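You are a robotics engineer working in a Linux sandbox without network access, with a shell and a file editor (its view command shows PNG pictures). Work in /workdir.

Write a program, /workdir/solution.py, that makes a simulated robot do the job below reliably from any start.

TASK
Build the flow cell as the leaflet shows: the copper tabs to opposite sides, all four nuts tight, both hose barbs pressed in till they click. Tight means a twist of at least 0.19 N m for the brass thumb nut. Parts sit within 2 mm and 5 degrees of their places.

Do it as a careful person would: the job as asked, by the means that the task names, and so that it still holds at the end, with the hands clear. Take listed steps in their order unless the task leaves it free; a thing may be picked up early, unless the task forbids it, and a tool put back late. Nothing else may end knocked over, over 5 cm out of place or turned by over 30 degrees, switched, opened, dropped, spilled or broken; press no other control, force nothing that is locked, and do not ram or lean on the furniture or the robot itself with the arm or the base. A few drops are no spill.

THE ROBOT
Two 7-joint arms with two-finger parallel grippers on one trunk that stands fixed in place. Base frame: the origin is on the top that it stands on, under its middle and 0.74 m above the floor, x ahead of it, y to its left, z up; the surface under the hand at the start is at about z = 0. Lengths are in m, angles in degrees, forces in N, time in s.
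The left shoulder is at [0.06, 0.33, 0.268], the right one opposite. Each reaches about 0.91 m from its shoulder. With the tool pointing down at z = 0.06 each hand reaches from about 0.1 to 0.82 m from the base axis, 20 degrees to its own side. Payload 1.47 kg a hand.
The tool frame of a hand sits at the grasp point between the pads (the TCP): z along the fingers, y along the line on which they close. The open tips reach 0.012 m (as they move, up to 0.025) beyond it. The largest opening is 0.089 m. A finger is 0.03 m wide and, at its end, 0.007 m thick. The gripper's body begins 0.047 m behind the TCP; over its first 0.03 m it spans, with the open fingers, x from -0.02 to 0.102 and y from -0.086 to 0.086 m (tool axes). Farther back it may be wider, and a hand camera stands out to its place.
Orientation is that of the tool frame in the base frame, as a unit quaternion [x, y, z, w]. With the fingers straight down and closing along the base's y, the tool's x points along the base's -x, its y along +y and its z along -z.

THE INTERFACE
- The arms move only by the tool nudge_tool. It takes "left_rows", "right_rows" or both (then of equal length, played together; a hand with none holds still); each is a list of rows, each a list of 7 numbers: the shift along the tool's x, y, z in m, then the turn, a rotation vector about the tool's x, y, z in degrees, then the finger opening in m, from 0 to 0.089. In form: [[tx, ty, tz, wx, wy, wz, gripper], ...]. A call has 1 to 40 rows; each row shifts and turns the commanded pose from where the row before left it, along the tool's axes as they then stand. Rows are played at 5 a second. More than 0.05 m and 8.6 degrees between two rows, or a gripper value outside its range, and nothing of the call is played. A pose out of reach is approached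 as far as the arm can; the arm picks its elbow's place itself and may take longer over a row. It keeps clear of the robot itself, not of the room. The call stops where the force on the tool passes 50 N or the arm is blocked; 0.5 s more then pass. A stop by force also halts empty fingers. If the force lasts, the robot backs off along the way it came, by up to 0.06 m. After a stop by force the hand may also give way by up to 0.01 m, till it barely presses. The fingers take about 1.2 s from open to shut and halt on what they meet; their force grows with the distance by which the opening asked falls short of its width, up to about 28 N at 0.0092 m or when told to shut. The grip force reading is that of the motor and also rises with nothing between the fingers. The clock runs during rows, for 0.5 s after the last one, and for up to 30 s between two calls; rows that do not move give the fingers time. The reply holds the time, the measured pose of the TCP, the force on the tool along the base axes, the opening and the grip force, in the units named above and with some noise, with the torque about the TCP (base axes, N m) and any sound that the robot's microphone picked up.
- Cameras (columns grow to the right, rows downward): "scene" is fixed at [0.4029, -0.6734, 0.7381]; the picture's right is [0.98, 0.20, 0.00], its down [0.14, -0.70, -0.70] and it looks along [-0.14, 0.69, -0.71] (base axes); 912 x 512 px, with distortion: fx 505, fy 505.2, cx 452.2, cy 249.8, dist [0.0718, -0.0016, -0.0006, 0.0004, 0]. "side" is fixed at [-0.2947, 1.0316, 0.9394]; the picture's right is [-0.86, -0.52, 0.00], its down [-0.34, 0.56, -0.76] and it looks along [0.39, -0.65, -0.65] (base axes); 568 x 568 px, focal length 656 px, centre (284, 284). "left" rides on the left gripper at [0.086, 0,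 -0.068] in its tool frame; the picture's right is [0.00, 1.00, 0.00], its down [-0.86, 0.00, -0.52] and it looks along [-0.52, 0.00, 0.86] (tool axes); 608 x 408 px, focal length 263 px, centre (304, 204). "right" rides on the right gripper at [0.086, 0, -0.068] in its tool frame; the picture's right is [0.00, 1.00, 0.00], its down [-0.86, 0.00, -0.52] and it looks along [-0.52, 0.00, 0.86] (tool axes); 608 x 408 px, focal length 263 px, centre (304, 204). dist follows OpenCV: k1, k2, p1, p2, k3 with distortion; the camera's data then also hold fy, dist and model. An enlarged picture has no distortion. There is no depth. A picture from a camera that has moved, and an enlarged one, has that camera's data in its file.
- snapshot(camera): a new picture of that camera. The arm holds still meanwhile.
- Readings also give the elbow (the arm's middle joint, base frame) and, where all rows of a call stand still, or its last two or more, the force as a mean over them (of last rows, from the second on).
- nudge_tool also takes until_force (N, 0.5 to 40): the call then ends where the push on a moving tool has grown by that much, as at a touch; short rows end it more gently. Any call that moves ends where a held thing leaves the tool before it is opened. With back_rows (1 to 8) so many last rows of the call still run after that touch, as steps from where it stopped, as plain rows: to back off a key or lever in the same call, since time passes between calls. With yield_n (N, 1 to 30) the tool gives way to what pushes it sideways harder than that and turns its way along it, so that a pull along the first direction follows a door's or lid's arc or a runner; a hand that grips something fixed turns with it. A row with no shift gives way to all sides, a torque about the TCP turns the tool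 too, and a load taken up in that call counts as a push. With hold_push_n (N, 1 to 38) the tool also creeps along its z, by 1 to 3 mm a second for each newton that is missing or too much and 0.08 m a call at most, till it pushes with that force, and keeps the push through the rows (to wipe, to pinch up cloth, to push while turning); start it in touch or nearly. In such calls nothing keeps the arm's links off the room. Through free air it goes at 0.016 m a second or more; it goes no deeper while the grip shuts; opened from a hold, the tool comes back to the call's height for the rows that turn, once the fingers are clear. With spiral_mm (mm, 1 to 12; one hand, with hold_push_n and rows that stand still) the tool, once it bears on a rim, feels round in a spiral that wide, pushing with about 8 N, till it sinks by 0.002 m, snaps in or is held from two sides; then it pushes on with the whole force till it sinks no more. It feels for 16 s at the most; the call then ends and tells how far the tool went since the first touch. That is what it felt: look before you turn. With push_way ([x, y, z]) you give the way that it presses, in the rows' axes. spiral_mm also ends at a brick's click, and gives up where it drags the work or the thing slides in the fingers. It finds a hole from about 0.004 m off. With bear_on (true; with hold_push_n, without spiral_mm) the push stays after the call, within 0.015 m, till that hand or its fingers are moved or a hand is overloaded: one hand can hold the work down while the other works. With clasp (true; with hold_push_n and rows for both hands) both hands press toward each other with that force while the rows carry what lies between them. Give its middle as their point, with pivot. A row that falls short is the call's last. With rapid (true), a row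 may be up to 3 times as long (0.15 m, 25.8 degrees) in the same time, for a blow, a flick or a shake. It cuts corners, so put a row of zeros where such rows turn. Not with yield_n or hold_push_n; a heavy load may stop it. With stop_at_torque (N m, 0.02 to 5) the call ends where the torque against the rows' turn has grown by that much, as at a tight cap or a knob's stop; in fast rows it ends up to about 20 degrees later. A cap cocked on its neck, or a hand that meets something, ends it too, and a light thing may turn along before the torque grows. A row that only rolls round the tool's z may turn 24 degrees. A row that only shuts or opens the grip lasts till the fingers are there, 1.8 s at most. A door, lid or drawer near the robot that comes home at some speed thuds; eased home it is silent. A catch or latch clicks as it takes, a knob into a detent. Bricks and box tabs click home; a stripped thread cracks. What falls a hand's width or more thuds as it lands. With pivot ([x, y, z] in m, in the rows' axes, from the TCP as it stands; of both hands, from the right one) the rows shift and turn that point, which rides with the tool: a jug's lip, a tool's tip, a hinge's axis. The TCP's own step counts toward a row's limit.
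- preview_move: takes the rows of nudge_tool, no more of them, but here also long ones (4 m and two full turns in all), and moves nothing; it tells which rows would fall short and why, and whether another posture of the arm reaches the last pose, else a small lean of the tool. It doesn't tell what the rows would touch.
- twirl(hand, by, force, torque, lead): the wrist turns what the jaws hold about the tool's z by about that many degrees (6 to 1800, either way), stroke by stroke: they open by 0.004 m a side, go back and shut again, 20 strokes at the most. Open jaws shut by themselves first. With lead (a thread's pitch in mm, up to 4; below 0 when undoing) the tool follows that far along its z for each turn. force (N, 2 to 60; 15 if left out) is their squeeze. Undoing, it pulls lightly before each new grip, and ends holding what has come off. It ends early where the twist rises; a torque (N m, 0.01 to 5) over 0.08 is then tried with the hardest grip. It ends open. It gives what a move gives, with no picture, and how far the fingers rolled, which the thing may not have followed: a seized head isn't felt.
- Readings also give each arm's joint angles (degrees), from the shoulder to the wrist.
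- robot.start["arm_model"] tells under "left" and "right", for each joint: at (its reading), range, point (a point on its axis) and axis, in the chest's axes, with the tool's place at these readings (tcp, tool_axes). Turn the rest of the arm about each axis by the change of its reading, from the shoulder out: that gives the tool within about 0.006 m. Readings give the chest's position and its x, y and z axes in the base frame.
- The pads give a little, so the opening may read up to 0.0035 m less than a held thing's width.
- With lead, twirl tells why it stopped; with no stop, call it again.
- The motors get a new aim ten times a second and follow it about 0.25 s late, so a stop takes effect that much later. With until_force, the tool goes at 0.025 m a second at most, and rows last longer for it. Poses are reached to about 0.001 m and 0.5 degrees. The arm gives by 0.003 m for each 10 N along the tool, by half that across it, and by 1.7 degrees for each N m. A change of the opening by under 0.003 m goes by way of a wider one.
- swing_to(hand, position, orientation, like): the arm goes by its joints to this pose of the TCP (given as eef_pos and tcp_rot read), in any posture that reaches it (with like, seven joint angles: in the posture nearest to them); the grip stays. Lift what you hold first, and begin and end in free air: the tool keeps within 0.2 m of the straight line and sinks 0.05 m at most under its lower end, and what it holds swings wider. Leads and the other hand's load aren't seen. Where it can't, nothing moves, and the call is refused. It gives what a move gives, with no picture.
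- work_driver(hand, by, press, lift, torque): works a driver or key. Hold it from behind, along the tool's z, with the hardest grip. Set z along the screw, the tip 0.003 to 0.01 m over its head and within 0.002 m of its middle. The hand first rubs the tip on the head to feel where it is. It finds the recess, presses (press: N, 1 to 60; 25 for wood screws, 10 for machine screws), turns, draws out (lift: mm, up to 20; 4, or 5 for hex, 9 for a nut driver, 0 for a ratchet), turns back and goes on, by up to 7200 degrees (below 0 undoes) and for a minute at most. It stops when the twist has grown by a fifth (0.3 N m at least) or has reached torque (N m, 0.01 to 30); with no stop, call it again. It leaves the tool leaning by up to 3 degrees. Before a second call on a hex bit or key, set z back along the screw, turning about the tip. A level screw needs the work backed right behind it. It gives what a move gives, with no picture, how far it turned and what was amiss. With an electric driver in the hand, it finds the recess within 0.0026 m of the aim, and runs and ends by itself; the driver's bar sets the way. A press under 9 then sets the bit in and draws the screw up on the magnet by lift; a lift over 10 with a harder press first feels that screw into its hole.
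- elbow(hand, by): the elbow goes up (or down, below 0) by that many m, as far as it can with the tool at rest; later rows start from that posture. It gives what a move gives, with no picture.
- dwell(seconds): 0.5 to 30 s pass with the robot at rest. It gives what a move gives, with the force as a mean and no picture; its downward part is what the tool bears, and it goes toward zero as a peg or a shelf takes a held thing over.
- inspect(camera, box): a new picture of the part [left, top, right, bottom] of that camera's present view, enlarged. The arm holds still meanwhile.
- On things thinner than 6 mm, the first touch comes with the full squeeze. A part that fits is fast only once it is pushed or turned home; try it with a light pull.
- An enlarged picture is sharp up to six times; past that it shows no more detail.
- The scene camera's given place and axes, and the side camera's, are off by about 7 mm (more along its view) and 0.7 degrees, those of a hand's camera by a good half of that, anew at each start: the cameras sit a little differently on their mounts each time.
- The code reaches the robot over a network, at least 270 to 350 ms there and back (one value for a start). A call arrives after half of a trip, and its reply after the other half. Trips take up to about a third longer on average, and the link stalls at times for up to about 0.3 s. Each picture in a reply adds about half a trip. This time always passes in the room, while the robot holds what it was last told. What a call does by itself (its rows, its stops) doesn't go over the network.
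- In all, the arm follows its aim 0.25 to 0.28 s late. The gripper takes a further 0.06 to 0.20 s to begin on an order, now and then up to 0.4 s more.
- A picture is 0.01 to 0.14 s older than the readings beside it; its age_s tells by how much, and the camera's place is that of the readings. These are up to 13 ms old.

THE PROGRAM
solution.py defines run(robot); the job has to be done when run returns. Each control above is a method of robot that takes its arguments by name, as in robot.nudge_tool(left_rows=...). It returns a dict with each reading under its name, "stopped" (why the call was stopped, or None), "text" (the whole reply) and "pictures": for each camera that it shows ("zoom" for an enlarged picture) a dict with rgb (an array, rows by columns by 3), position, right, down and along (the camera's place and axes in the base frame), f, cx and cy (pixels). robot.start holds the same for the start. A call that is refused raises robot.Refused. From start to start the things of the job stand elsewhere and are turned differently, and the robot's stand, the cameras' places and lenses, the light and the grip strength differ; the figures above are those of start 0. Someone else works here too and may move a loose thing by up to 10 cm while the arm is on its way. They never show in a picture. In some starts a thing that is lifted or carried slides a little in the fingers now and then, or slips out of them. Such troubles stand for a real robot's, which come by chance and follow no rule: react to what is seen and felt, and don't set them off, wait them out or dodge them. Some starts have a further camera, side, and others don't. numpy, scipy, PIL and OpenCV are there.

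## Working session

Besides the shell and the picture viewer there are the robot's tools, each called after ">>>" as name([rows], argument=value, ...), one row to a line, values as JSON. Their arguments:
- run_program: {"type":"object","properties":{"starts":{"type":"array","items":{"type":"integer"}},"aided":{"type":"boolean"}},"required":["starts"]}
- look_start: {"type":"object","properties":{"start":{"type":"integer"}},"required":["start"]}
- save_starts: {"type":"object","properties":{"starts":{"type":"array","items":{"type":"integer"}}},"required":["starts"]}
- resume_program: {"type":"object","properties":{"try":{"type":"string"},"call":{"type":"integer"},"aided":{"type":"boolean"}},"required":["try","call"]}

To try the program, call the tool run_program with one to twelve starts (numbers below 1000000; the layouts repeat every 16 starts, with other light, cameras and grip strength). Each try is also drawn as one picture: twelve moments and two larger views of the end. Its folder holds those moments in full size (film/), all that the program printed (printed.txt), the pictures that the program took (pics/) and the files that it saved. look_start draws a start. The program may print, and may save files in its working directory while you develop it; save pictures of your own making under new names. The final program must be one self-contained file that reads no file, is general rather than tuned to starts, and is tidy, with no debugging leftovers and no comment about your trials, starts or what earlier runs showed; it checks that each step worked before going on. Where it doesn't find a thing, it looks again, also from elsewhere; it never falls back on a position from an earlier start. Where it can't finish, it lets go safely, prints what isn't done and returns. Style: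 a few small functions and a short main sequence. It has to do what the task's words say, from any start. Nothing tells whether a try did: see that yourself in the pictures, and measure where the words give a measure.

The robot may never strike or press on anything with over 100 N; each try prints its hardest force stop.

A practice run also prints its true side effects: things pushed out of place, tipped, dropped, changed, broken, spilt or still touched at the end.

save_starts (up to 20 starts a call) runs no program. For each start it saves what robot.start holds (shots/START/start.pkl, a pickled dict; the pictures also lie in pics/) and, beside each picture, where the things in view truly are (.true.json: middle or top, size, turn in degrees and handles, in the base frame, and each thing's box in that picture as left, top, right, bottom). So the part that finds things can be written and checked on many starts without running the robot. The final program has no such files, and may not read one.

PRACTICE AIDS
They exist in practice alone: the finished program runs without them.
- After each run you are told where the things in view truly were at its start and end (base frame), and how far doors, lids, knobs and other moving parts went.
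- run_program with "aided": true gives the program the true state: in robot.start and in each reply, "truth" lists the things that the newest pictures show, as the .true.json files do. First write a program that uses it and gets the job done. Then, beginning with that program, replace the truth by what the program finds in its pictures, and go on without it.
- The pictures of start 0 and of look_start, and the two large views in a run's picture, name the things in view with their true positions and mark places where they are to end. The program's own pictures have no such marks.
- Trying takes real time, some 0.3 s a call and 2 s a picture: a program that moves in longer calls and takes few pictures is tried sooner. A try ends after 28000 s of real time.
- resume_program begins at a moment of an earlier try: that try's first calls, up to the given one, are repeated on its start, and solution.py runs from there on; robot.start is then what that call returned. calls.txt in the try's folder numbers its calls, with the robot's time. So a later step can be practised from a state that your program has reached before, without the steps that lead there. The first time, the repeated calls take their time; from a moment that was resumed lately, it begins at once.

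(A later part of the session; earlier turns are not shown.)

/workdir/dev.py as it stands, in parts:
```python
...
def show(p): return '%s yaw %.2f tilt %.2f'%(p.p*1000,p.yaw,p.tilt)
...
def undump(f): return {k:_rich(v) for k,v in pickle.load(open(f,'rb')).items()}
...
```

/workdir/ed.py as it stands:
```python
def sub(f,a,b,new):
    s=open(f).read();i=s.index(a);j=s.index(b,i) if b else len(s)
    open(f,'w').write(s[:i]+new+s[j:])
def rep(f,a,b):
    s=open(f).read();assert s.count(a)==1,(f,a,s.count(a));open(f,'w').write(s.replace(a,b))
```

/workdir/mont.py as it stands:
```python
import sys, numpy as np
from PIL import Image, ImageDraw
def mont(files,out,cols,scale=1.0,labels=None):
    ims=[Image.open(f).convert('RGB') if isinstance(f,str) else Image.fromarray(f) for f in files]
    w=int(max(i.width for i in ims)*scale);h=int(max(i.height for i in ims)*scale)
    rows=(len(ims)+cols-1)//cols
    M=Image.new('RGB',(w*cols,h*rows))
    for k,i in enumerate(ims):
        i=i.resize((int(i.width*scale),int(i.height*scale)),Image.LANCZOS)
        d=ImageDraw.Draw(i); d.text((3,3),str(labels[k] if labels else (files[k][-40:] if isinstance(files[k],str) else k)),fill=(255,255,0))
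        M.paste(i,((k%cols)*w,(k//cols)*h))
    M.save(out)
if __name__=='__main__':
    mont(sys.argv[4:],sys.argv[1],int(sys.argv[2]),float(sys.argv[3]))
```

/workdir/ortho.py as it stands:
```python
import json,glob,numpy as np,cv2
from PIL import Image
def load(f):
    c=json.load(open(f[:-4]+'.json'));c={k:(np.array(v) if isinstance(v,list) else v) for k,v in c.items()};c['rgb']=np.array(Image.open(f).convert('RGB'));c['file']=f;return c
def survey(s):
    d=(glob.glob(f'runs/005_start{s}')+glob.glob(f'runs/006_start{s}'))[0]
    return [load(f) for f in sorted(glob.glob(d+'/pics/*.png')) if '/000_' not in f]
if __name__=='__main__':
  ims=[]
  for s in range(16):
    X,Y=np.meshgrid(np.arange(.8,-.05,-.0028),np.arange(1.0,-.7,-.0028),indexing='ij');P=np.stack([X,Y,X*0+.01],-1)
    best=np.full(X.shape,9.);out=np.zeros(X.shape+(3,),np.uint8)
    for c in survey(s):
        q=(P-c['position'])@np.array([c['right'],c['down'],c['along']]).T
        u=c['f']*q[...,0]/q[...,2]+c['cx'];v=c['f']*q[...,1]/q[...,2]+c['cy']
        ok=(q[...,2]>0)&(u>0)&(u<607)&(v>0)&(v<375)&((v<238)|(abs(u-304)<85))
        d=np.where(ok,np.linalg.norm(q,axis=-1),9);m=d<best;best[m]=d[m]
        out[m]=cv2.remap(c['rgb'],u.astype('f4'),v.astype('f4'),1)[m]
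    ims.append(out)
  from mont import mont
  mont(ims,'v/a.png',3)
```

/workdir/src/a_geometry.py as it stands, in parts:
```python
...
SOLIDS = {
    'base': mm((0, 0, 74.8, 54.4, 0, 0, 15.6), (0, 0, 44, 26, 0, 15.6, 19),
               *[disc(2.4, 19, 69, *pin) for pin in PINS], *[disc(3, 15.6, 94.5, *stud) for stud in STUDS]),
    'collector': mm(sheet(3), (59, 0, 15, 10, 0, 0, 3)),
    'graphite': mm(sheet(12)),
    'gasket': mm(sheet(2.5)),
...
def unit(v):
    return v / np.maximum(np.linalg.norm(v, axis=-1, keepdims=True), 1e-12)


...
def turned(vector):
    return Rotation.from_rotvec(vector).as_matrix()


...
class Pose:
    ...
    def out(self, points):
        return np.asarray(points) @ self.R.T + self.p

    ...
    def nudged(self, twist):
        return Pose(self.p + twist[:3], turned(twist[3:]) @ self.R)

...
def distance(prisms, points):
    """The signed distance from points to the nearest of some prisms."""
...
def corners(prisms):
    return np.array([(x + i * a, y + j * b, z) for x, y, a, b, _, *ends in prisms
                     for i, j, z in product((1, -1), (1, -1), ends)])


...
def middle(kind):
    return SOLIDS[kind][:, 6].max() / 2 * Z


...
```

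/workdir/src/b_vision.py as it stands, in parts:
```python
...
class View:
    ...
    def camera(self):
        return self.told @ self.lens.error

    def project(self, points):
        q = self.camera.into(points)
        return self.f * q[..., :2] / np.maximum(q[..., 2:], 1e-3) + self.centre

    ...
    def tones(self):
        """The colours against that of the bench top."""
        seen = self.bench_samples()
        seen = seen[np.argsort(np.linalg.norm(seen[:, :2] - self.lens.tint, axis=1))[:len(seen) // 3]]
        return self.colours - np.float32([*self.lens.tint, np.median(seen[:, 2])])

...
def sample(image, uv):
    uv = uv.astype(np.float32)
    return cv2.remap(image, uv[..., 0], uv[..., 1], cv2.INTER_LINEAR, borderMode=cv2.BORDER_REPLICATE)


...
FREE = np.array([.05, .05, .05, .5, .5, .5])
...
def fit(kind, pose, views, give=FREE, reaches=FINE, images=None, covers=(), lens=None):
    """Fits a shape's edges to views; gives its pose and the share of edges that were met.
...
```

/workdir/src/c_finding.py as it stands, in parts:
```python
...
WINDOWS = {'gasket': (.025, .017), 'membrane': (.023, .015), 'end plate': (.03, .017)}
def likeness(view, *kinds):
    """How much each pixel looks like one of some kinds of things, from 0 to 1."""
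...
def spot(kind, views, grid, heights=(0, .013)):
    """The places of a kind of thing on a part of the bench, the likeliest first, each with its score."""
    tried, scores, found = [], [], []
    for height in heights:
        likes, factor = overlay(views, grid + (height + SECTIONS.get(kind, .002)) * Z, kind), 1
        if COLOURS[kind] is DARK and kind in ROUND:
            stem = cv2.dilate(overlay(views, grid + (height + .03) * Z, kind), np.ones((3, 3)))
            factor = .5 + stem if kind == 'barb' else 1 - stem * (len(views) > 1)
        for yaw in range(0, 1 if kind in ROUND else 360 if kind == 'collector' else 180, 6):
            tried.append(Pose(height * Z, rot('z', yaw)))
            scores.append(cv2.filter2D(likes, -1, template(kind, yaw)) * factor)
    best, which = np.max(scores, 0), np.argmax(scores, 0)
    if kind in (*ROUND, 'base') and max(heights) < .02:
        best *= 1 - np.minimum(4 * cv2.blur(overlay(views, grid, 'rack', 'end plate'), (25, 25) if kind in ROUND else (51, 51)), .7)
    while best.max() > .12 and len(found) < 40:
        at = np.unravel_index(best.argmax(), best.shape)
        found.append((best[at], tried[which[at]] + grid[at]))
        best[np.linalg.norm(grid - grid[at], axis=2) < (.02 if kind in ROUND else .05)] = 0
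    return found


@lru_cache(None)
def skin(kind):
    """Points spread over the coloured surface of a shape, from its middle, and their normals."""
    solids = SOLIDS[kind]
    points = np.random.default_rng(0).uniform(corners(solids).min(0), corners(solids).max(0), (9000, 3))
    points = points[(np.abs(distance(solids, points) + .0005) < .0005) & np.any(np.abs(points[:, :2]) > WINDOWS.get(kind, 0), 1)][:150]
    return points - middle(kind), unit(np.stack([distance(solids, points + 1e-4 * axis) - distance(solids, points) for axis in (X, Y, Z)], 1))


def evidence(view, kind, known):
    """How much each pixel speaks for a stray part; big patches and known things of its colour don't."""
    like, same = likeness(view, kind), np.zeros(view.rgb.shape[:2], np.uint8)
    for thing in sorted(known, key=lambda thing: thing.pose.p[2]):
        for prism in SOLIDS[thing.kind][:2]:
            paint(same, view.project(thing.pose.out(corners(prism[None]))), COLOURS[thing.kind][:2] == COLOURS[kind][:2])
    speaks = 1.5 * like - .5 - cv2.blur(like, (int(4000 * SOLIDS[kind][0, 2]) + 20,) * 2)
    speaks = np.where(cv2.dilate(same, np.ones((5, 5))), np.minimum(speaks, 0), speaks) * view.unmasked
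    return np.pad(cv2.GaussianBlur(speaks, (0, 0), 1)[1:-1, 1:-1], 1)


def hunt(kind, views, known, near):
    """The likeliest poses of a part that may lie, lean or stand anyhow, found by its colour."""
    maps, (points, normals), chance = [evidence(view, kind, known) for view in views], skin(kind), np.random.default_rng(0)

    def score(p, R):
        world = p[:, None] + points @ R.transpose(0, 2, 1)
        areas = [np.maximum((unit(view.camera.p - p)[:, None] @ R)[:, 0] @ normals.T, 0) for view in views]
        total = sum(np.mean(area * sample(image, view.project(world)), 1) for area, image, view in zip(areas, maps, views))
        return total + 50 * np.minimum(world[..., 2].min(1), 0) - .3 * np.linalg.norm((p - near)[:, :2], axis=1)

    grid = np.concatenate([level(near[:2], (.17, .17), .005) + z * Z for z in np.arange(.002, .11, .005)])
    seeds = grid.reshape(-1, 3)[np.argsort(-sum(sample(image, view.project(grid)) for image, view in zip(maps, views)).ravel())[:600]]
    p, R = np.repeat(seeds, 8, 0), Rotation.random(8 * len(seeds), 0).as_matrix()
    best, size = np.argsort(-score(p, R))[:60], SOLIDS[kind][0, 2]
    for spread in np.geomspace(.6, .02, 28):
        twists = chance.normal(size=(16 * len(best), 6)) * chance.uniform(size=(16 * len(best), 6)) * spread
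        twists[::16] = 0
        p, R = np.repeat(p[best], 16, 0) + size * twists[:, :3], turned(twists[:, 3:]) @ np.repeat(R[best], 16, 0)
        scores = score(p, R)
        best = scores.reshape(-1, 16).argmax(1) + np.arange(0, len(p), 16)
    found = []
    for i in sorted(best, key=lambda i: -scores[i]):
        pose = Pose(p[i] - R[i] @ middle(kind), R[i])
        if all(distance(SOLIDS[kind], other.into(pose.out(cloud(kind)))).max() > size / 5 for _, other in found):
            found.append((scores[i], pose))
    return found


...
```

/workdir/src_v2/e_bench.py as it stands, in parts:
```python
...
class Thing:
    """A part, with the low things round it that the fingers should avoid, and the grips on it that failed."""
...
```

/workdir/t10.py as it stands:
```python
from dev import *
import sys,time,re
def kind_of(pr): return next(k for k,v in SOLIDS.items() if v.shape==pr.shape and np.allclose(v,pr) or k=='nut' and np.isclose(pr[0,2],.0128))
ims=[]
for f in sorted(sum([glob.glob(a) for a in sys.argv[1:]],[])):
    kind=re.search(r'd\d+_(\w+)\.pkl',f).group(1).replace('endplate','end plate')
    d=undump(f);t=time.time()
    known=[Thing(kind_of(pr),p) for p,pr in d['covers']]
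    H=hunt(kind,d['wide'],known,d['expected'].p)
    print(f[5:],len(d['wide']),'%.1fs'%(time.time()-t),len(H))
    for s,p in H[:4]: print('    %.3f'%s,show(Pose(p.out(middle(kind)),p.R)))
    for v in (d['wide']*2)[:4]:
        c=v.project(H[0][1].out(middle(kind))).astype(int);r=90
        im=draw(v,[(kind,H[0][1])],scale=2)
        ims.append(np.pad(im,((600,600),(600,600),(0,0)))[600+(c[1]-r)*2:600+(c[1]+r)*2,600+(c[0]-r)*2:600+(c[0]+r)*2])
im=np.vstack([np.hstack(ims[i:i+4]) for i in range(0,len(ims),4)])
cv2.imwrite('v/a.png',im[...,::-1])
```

View /workdir/v/a.png

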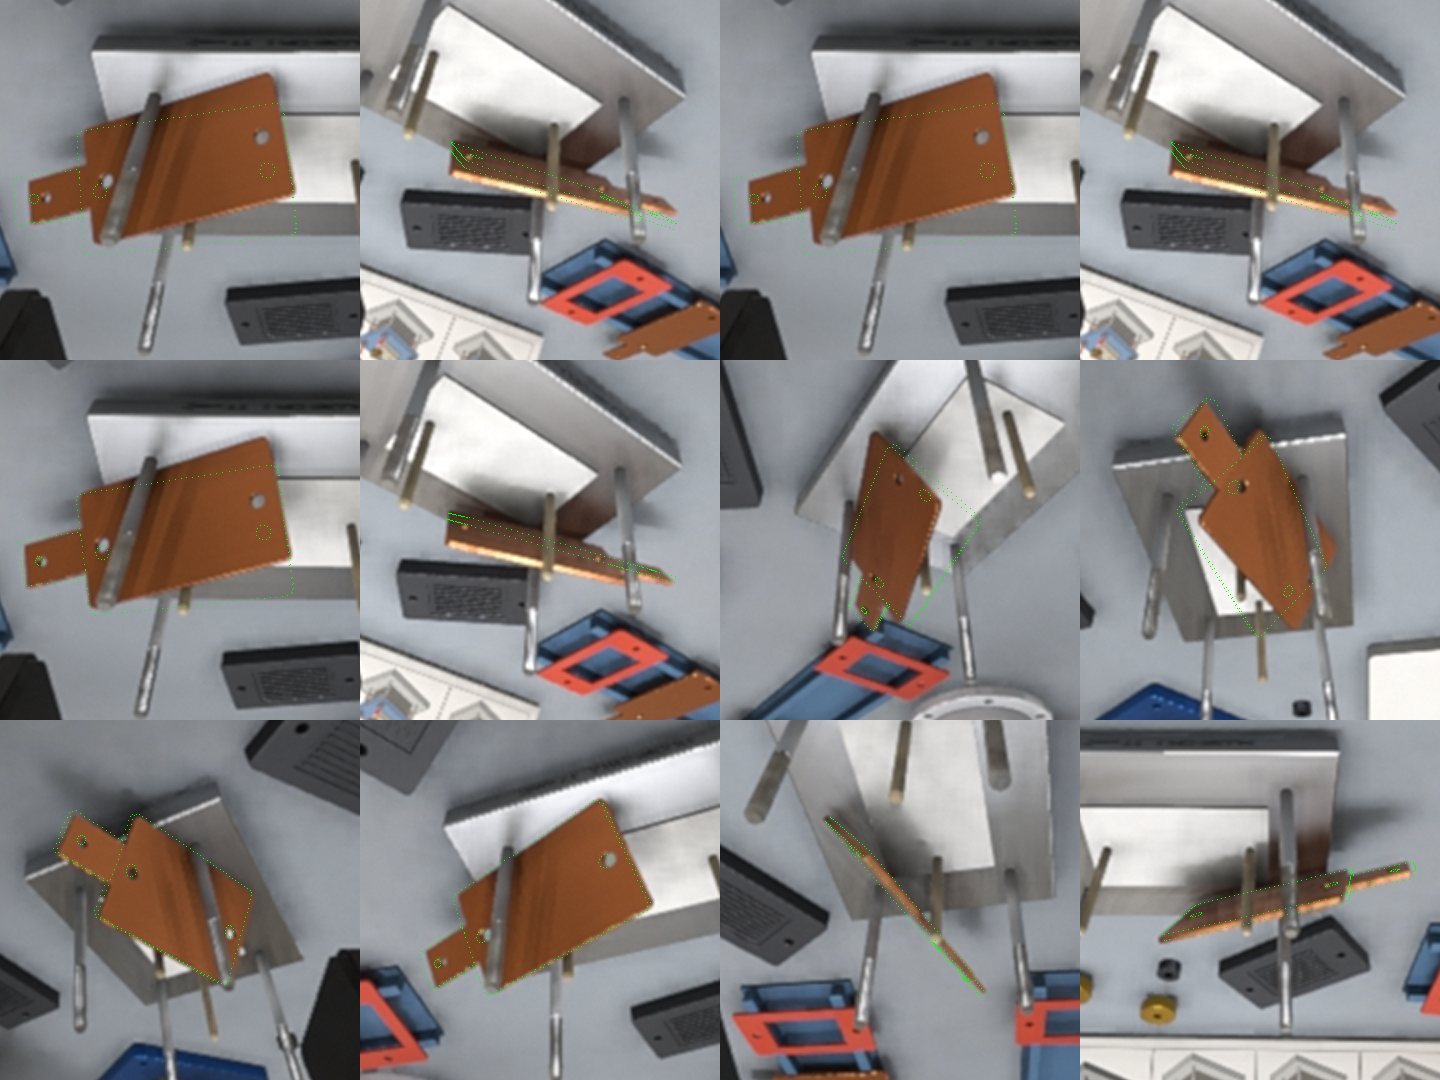

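```bash
cd /workdir && python3 - <<'E'
from ed import *
sub('src/c_finding.py',"    p, R = np.repeat(seeds, 8, 0)","    found = []","""    p, R, size = np.repeat(seeds, 8, 0), Rotation.random(8 * len(seeds), 0).as_matrix(), SOLIDS[kind][0, 2]
    best = np.argsort(-score(p, R))
    for count, spread in zip(np.geomspace(400, 20, 60).astype(int), np.geomspace(.5, .04, 60)):
        twists = chance.normal(size=(12 * count, 6)) * chance.uniform(size=(12 * count, 1)) * spread
        twists[::12] = 0
        p, R = np.repeat(p[best[:count]], 12, 0) + size * twists[:, :3] / 2, np.repeat(R[best[:count]], 12, 0) @ turned(twists[:, 3:])
        scores = score(p, R)
        best = scores.reshape(-1, 12).argmax(1) + np.arange(0, len(p), 12)
        best = best[np.argsort(-scores[best])]
""")
rep('src/c_finding.py',"for i in sorted(best, key=lambda i: -scores[i]):","for i in best:")
E
python3 t10.py runs/023_start4/d0169_c* runs/023_start4/d0174_c* runs/023_start4/d0178_c* runs/023_start4/d0195_c*
```

```text
023_start4/d0169_collector.pkl 2 1.4s 2
    0.298 [273.11 117.97  45.88] yaw 102.22 tilt 45.98
    0.293 [264.36 126.37  21.88] yaw 106.90 tilt 45.70
023_start4/d0174_collector.pkl 3 1.9s 1
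    0.501 [273.5  117.66  44.09] yaw 105.63 tilt 44.47
023_start4/d0178_collector.pkl 4 2.6s 1
    0.749 [269.38 118.15  40.17] yaw 101.92 tilt 42.35
023_start4/d0195_collector.pkl 3 1.8s 5
    0.516 [277.61 119.57  36.89] yaw 110.40 tilt 55.85
    0.503 [275.72 119.17  34.28] yaw 113.92 tilt 55.24
    0.495 [272.98 108.35  32.46] yaw 132.62 tilt 48.64
    0.492 [273.74 105.7   28.66] yaw 124.99 tilt 49.47
```

View /workdir/v/a.png

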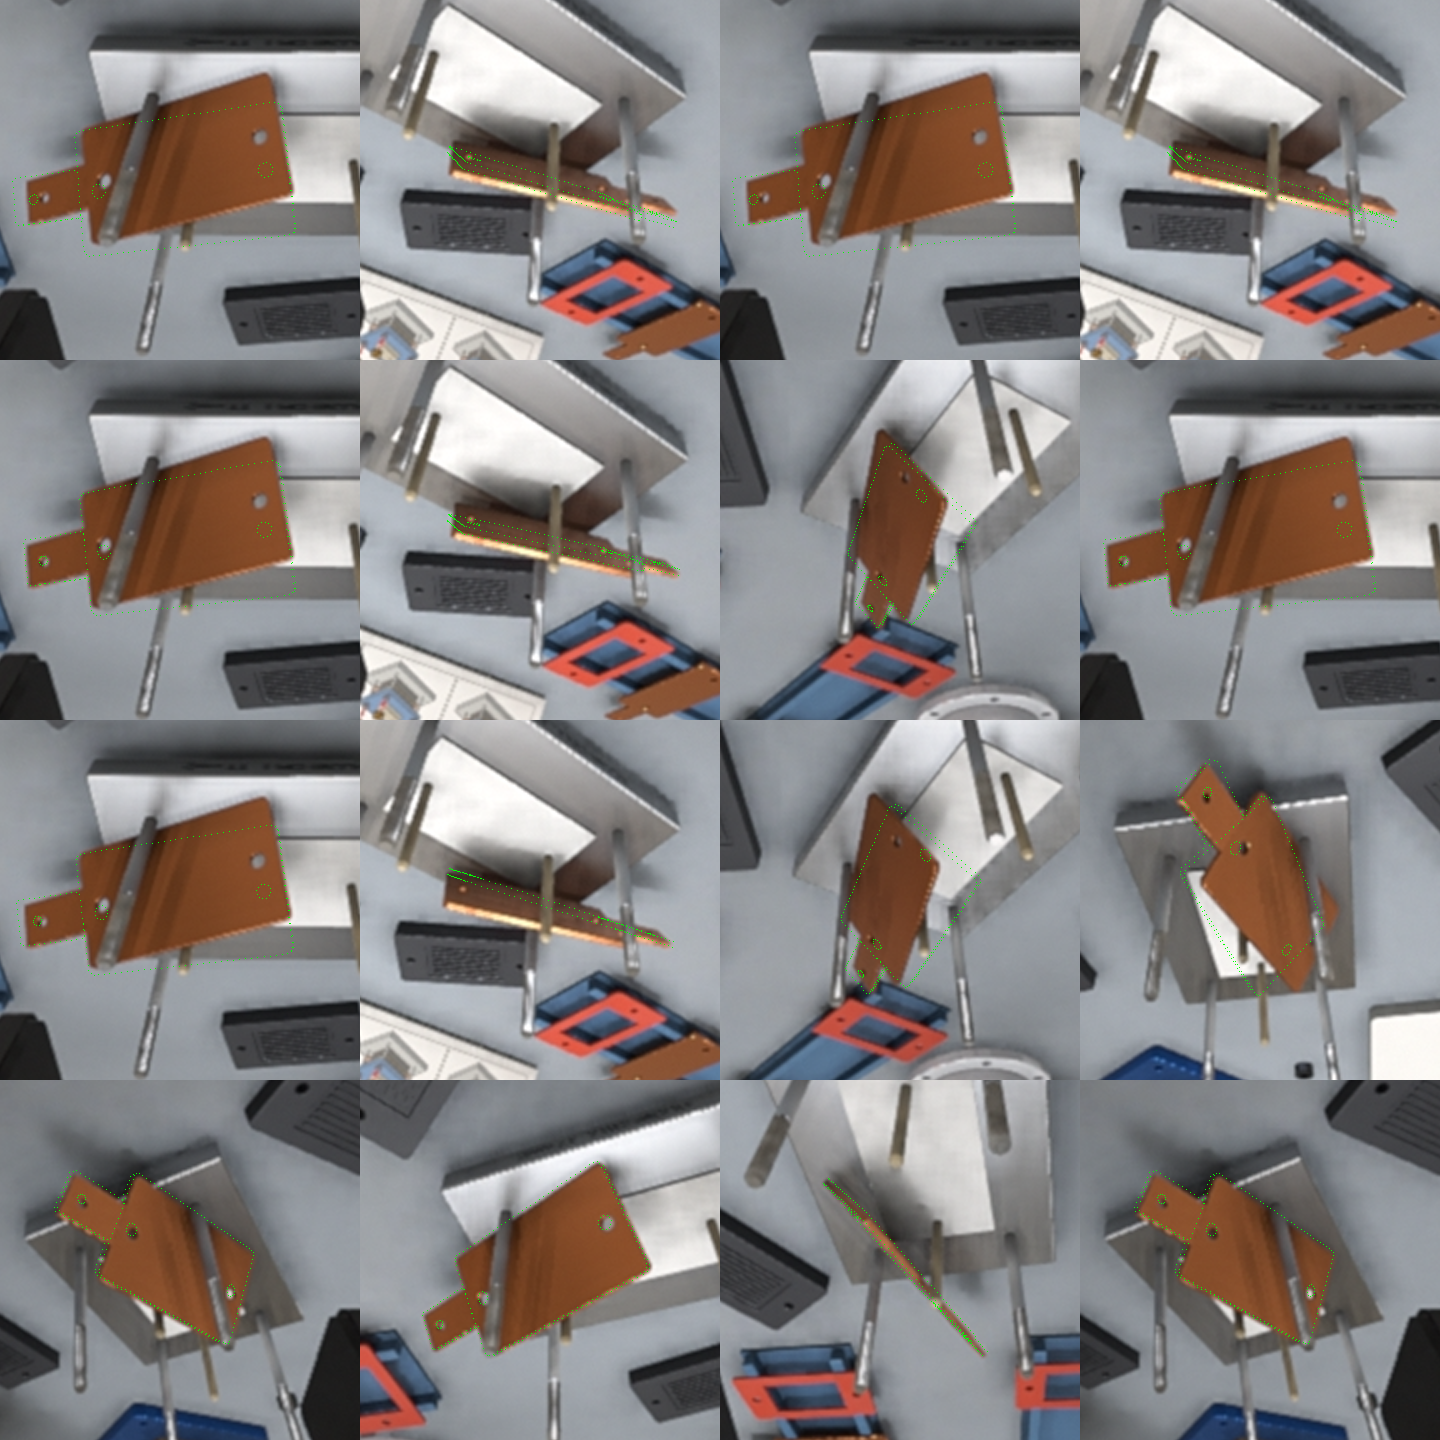

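```bash
cd /workdir && cat > t8.py <<'E'
from dev import *
def kind_of(pr): return next(k for k,v in SOLIDS.items() if v.shape==pr.shape and np.allclose(v,pr) or k=='nut' and np.isclose(pr[0,2],.0128))
d=undump('runs/023_start4/d0178_collector.pkl')
known=[Thing(kind_of(pr),p) for p,pr in d['covers']]
print([(t.kind,show(t.pose)) for t in known])
rows=[]
for v in d['wide']:
    e=evidence(v,'collector',known);c=v.project(np.array([.27,.118,.04])).astype(int)
    cr=lambda im:cv2.resize(im[c[1]-90:c[1]+90,c[0]-90:c[0]+90],None,fx=2,fy=2)
    rows.append(np.vstack([cr(v.rgb),cr(np.dstack([np.uint8(np.clip(e*127+127,0,255))]*3)),cr(np.uint8(np.clip(v.tones*[200,200,80]+[30,30,160],0,255)))]))
    print(v.tones[c[1]-8:c[1]+9:4,c[0]])
cv2.imwrite('v/a.png',np.hstack(rows)[...,::-1])
E
python3 t8.py
```

```text
[('base', '[260.55  79.38  -0.  ] yaw 89.94 tilt 0.00'), ('graphite', '[376.59 140.18  -0.16] yaw 124.50 tilt 0.00'), ('washer', '[385.  55.   0.] yaw 0.00 tilt 0.00')]
[[ 0.56  0.6  -0.42]
 [ 0.57  0.62 -0.41]
 [ 0.56  0.61 -0.35]
 [ 0.56  0.58 -0.3 ]
 [ 0.55  0.61 -0.28]]
[[ 0.21  0.14 -1.23]
 [ 0.31  0.29 -1.05]
 [ 0.31  0.25 -0.66]
 [ 0.32  0.26 -0.57]
 [ 0.33  0.27 -0.52]]
[[ 0.56  0.47 -0.38]
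 [ 0.55  0.46 -0.37]
 [ 0.56  0.45 -0.34]
 [ 0.56  0.45 -0.33]
 [ 0.54  0.45 -0.32]]
[[ 0.54  0.53 -0.23]
 [ 0.53  0.53 -0.19]
 [ 0.54  0.53 -0.18]
 [ 0.52  0.51 -0.11]
 [ 0.52  0.52 -0.11]]
```

View /workdir/v/a.png

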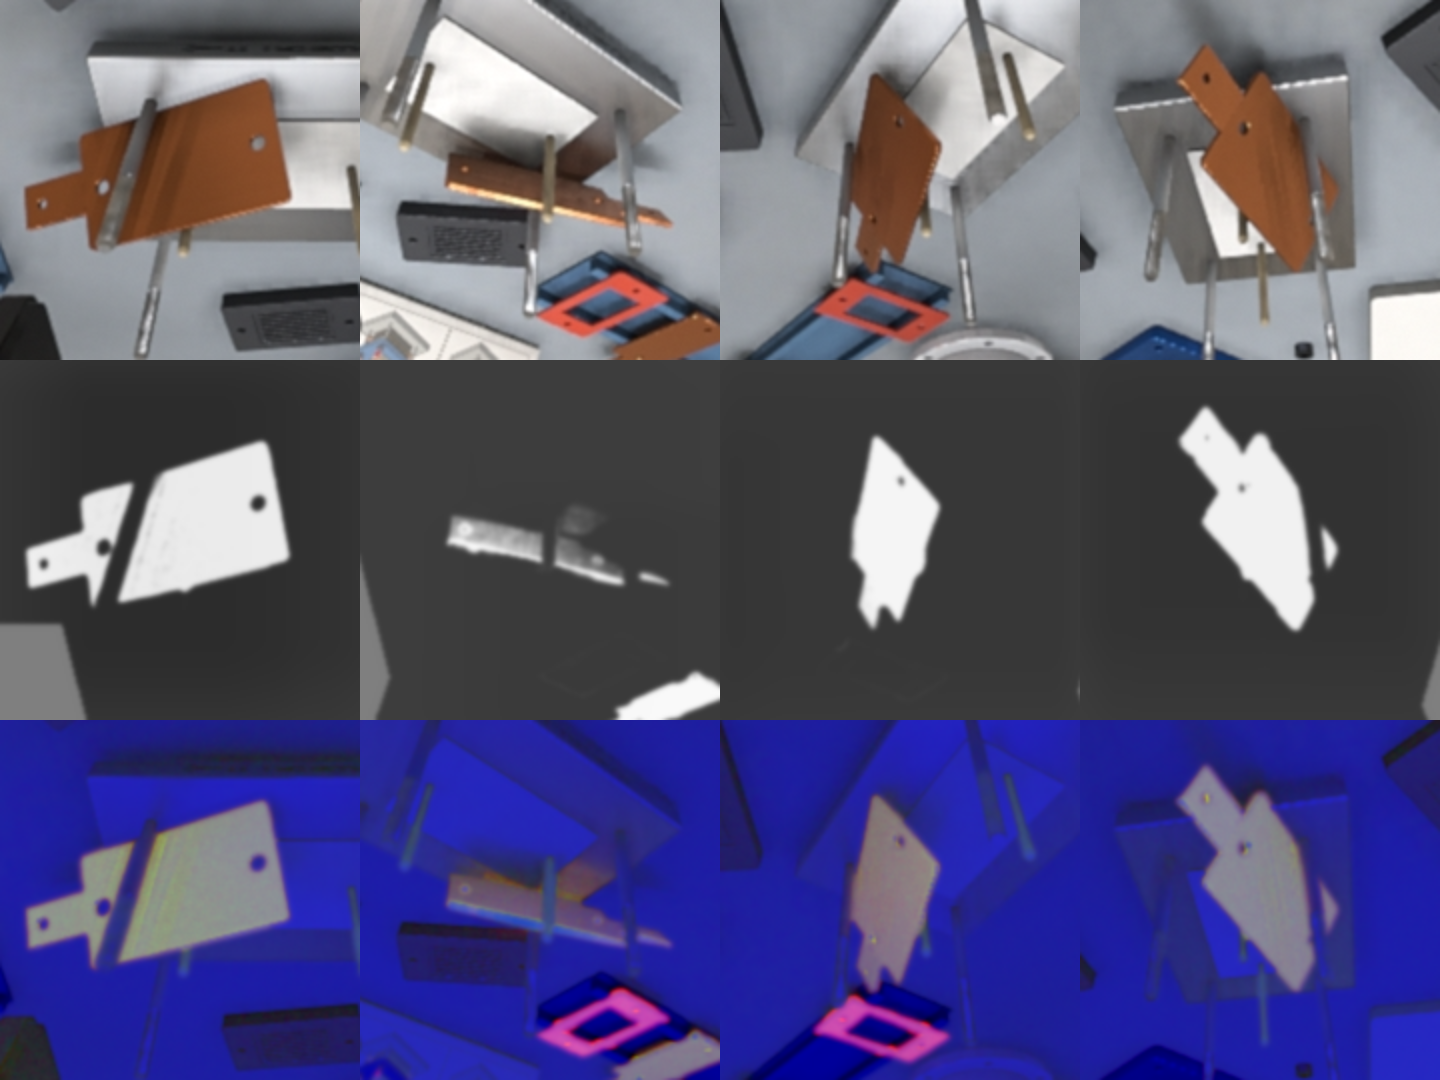

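```bash
cd /workdir && cat > t8.py <<'E'
from dev import *
p,n=skin('collector');print(len(p),(n[:,2]>.9).sum(),(n[:,2]<-.9).sum(),np.histogram(p[n[:,2]>.9,0]*1e3,bins=range(-45,80,15))[0],np.histogram(p[n[:,2]<-.9,0]*1e3,bins=range(-45,80,15))[0])
print(n[:10],p[:10]*1e3)
E
python3 t8.py
```

```text
150 68 70 [ 9 11  4 11 11 11  8  3] [ 9  9  8 13 11  9  7  4]
[[ 0.  0. -1.]
 [ 0.  0.  1.]
 [ 0.  0. -1.]
 [ 0.  0.  1.]
 [ 0.  1.  0.]
 [ 0.  0. -1.]
 [ 0.  0. -1.]
 [ 0.  0.  1.]
 [ 0.  0. -1.]
 [ 0.  0.  1.]] [[ 31.16 -11.97  -1.38]
 [-42.05  16.29   1.24]
 [ -8.63  -4.02  -1.42]
 [ 28.62  -6.05   1.49]
 [ 71.74   9.65   0.45]
 [ 37.24  -5.78  -1.09]
 [ 41.14   1.32  -0.57]
 [ 13.33  20.25   1.3 ]
 [ -1.78   3.72  -0.53]
 [-34.09  17.3    0.86]]
```

```bash
cd /workdir && cat > t8.py <<'E'
from dev import *
def kind_of(pr): return next(k for k,v in SOLIDS.items() if v.shape==pr.shape and np.allclose(v,pr) or k=='nut' and np.isclose(pr[0,2],.0128))
d=undump('runs/023_start4/d0178_collector.pkl');kind='collector'
known=[Thing(kind_of(pr),p) for p,pr in d['covers']];views=d['wide']
maps=[evidence(v,kind,known) for v in views];points,normals=skin(kind)
def sc(q):
    p,R=q.out(middle(kind))[None],q.R[None]
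    world = p[:, None] + points @ R.transpose(0, 2, 1)
    areas = [np.maximum((unit(view.camera.p - p)[:, None] @ R)[:, 0] @ normals.T, 0) for view in views]
    return np.array([np.mean(area * sample(image, view.project(world)), 1)[0] for area, image, view in zip(areas, maps, views)]),world[...,2].min()
s,q=hunt(kind,views,known,d['expected'].p)[0];print(s,sc(q))
L=[likeness(v,kind) for v in views];rng=np.random.default_rng(0);F=[]
for i in range(30):
    r=q.nudged(rng.normal(size=6)*[.005,.005,.005,.3,.3,.3])
    r=fit(kind,r,views,FREE,(.012,.01,.008,.006,.004,.003,.003),L,d['covers'])[0]
    F.append(fit(kind,r,views,FREE,covers=d['covers']))
r,sh=max(F,key=share_of);print(show(r),sh,sc(r))
for v in views: print(v.camera.p, np.linalg.norm(v.camera.p-r.p))
E
python3 t8.py
```

```text
0.7487380169771227 (array([ 0.3 , -0.01,  0.21,  0.26]), np.float64(0.02193090995310886))
[278.74 119.27  38.81] yaw 110.69 tilt 57.81 0.6645367412140575 (array([ 0.27, -0.01,  0.19,  0.17]), np.float64(0.01566796366673006))
[0.42 0.08 0.2 ] 0.21745890888039246
[ 0.11 -0.    0.21] 0.2683522621531815
[ 0.37 -0.05  0.21] 0.2550070348635289
[0.29 0.3  0.21] 0.2455483013095593
```

```bash
cd /workdir && python3 - <<'E'
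from ed import *
sub('src/c_finding.py',"def skin(","def evidence",'''def skin(kind):
    """The coloured surface of a shape as small patches: their places from its middle, and their normals times their areas."""
    solids = SOLIDS[kind]
    points = np.random.default_rng(0).uniform(corners(solids).min(0), corners(solids).max(0), (90000, 3))
    points = points[(np.abs(distance(solids, points) + .0003) < .0003) & np.any(np.abs(points[:, :2]) > WINDOWS.get(kind, 0), 1)]
    normals = unit(np.stack([distance(solids, points + 1e-5 * axis) - distance(solids, points) for axis in (X, Y, Z)], 1))
    patches = np.unique(np.c_[points / (.002 + solids[0, 2] / 6), normals].round(), axis=0, return_inverse=True)[1].ravel()
    members = patches == np.flatnonzero(np.bincount(patches) > len(points) / 1000)[:, None]
    return members @ points / members.sum(1, keepdims=True) - middle(kind), members @ normals / len(points)


''')
rep('src/c_finding.py',"sum(np.mean(area * sample","sum(np.sum(area * sample")
E
python3 -c "
from dev import *
print({k:len(skin(k)[0]) for k in SOLIDS if k!='base'})"
python3 t10.py runs/023_start4/d0169_c* runs/023_start4/d0174_c* runs/023_start4/d0178_c* runs/023_start4/d0195_c*;  python3 t10.py runs/023_start15/d0836_n* runs/023_start15/d0844_n* runs/023_start15/d0904_n* runs/023_start15/d1012_n* runs/023_start15/d1033_n*
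```

```text
{'collector': 203, 'graphite': 200, 'gasket': 144, 'membrane': 144, 'insulator': 213, 'end plate': 207, 'washer': 114, 'nut': 200, 'barb': 227}
023_start4/d0169_collector.pkl 2 2.0s 4
    0.261 [261.34 118.78  19.6 ] yaw 107.23 tilt 46.23
    0.259 [263.79 116.87  22.16] yaw 104.86 tilt 46.82
    0.252 [264.61 121.04  26.39] yaw 99.17 tilt 49.56
    0.249 [276.71 115.53  41.82] yaw 110.24 tilt 29.13
023_start4/d0174_collector.pkl 3 2.7s 1
    0.431 [269.66 123.35  25.67] yaw 107.55 tilt 45.44
023_start4/d0178_collector.pkl 4 3.5s 3
    0.622 [270.95 121.96  26.73] yaw 107.25 tilt 45.16
    0.620 [277.93 119.92  36.78] yaw 111.19 tilt 53.12
    0.618 [275.77 115.43  30.01] yaw 111.02 tilt 42.08
023_start4/d0195_collector.pkl 3 2.7s 1
    0.458 [275.73 117.34  33.99] yaw 114.53 tilt 55.90
023_start15/d0836_nut.pkl 2 2.0s 2
    0.287 [345.91 439.95  84.39] yaw 134.21 tilt 38.81
    0.286 [346.22 437.47  82.98] yaw -76.59 tilt 37.09
023_start15/d0844_nut.pkl 2 2.0s 7
    0.256 [439.37 579.07   9.65] yaw 150.33 tilt 45.77
    0.249 [439.98 579.19   8.94] yaw -2.61 tilt 39.23
    0.233 [439.42 576.19  12.8 ] yaw 175.09 tilt 53.94
    0.232 [439.53 578.58   8.99] yaw -134.47 tilt 15.44
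023_start15/d0904_nut.pkl 2 1.9s 1
    0.319 [345.63 447.41  85.3 ] yaw 34.94 tilt 30.95
023_start15/d1012_nut.pkl 3 2.7s 1
    0.421 [346.58 443.38  87.72] yaw -23.14 tilt 42.25
023_start15/d1033_nut.pkl 4 3.6s 5
    0.328 [346.83 445.79  86.88] yaw 137.60 tilt 51.58
    0.321 [344.29 446.43  83.33] yaw 145.18 tilt 47.35
    0.318 [347.46 443.62  86.07] yaw 24.77 tilt 23.38
    0.318 [345.73 443.9   86.2 ] yaw 4.68 tilt 50.92
```

View /workdir/v/a.png

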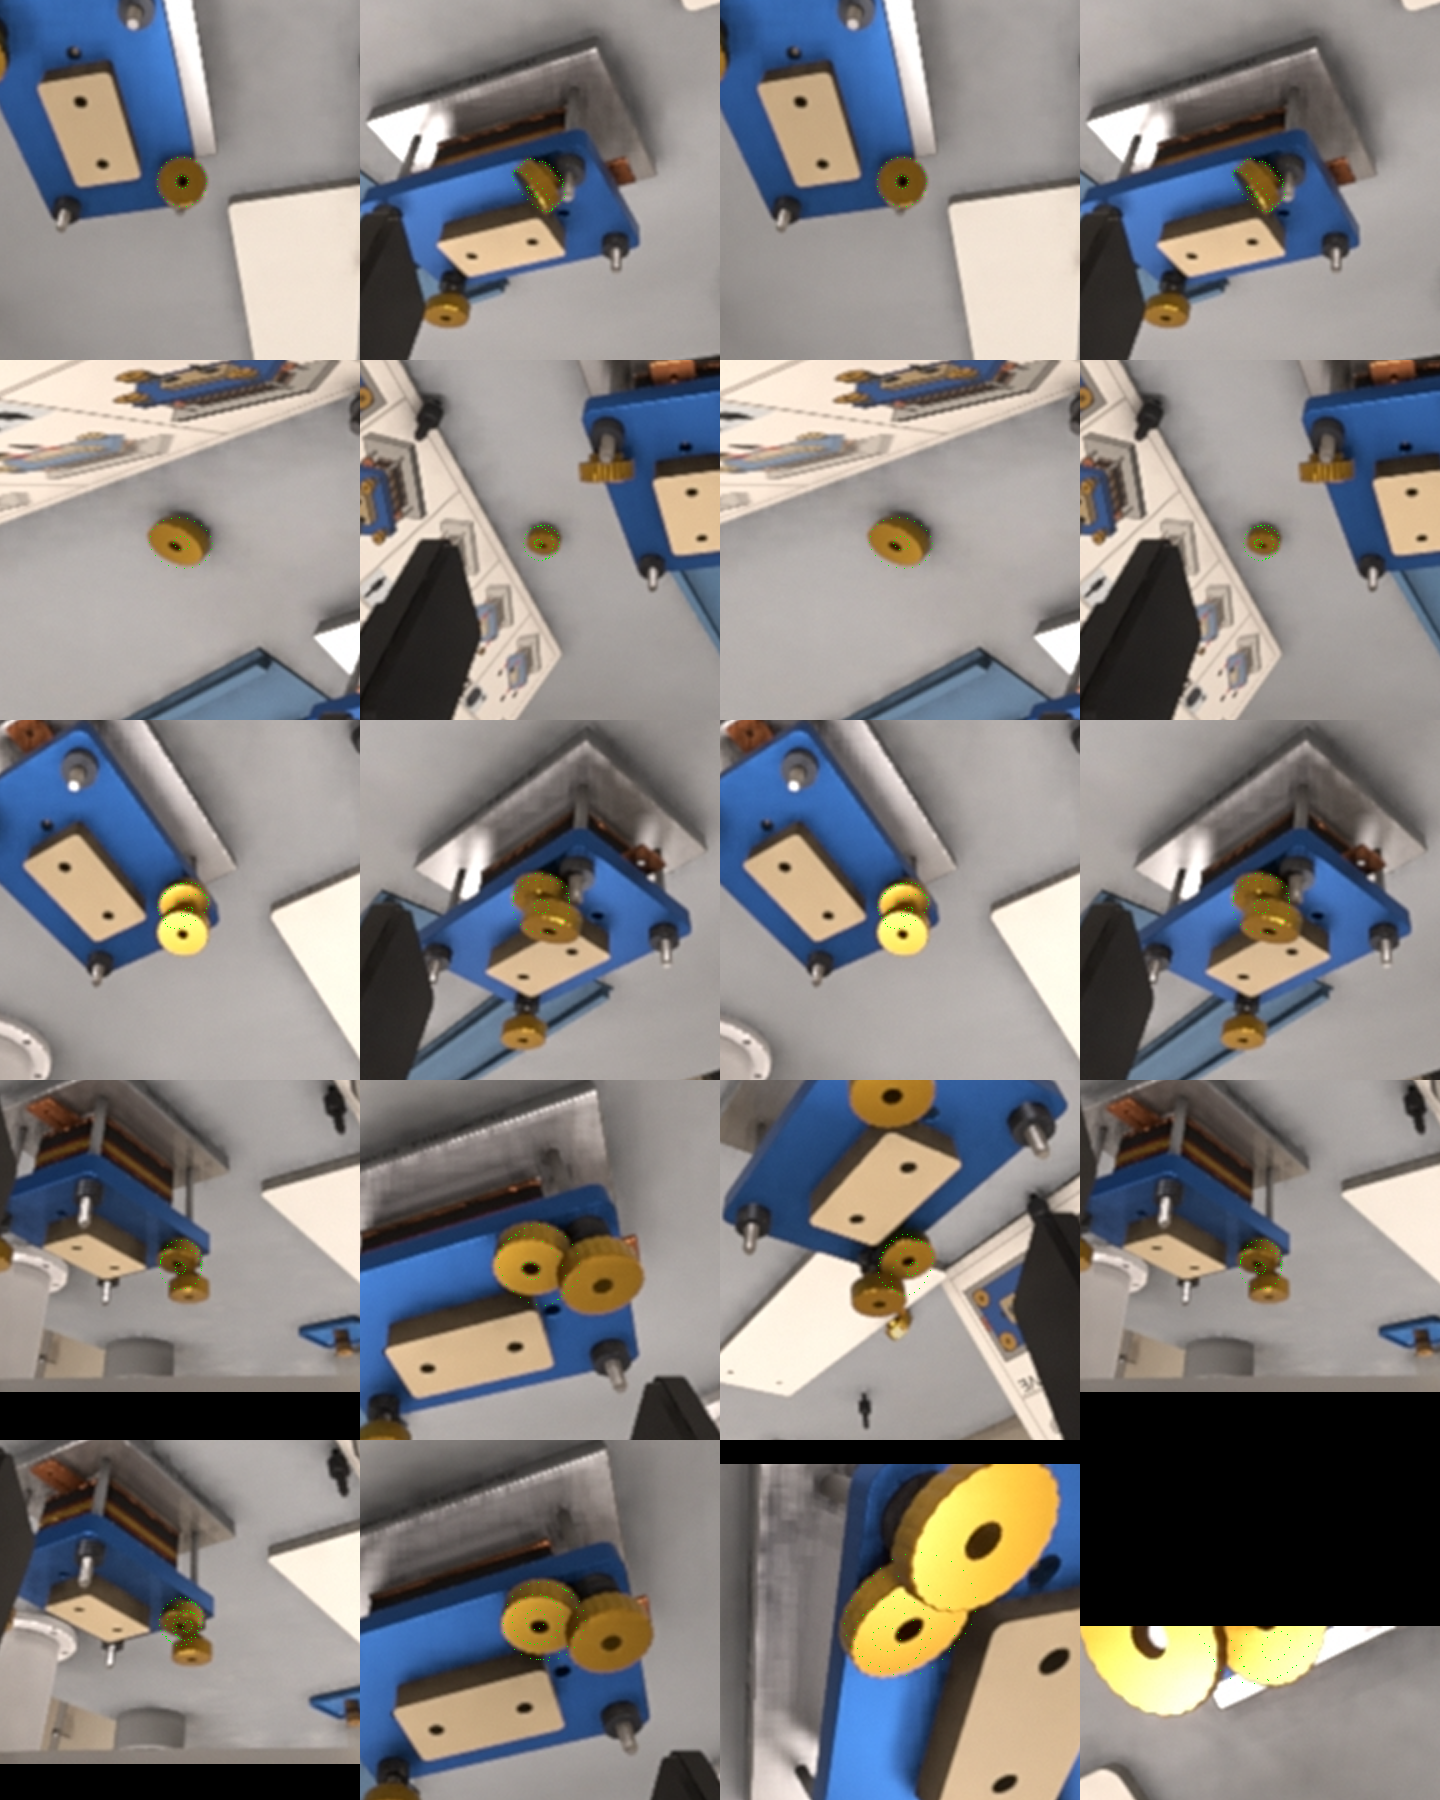

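```bash
cd /workdir && python3 - <<'E'
from ed import *
sub('src/c_finding.py',"    def score(p, R):","    grid = np.concatenate",'''    def score(p, R):
        world = p[:, None] + points @ R.transpose(0, 2, 1)
        total = 50 * np.minimum(world[..., 2].min(1), 0) - .3 * np.linalg.norm((p - near)[:, :2], axis=1)
        for view, image in zip(views, maps):
            ray = view.camera.p - p
            areas = np.maximum((unit(ray)[:, None] @ R)[:, 0] @ normals.T, 0) * .06 / np.sum(ray ** 2, 1, keepdims=True)
            total += np.sum(areas * sample(image, view.project(world)), 1)
        return total

''')
rep('src/c_finding.py',"speaks = 1.5 * like - .5 -","speaks = 1.8 * like - .8 -")
E
python3 t10.py runs/023_start4/d0169_c* runs/023_start4/d0174_c* runs/023_start4/d0178_c* runs/023_start4/d0195_c*;  python3 t10.py runs/023_start15/d0836_n* runs/023_start15/d0844_n* runs/023_start15/d0904_n* runs/023_start15/d1012_n* runs/023_start15/d1033_n*
```

```text
023_start4/d0169_collector.pkl 2 2.3s 2
    0.274 [277.51 115.52  42.92] yaw 111.04 tilt 32.51
    0.270 [281.09 117.92  39.87] yaw 108.72 tilt 44.28
023_start4/d0174_collector.pkl 3 2.9s 1
    0.409 [277.48 114.03  40.96] yaw 109.08 tilt 50.08
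023_start4/d0178_collector.pkl 4 3.6s 1
    0.587 [277.94 120.25  36.92] yaw 111.07 tilt 53.57
023_start4/d0195_collector.pkl 3 2.9s 2
    0.404 [277.86 115.29  36.73] yaw 110.54 tilt 58.48
    0.396 [275.59 117.56  35.35] yaw 113.74 tilt 55.83
023_start15/d0836_nut.pkl 2 2.1s 1
    0.199 [346.06 439.15  84.52] yaw 141.48 tilt 49.71
023_start15/d0844_nut.pkl 2 2.0s 2
    0.074 [345.74 440.23  84.18] yaw -43.52 tilt 47.25
    0.070 [348.16 438.61  85.75] yaw -146.12 tilt 46.82
023_start15/d0904_nut.pkl 2 2.0s 1
    0.254 [345.32 447.11  85.94] yaw 30.12 tilt 31.43
023_start15/d1012_nut.pkl 3 2.9s 4
    0.470 [275.01 530.53  97.05] yaw 63.15 tilt 64.78
    0.469 [275.62 532.51  96.4 ] yaw 172.70 tilt 67.51
    0.466 [274.78 531.45  96.81] yaw 136.25 tilt 63.28
    0.463 [275.5  530.99  96.46] yaw 133.01 tilt 38.31
023_start15/d1033_nut.pkl 4 3.7s 8
    0.402 [346.64 444.91  82.51] yaw 80.59 tilt 84.44
    0.393 [345.53 445.07  80.94] yaw -120.33 tilt 80.68
    0.384 [342.   446.25  80.46] yaw 142.68 tilt 27.06
    0.383 [348.76 446.45  84.78] yaw -76.36 tilt 88.57
```

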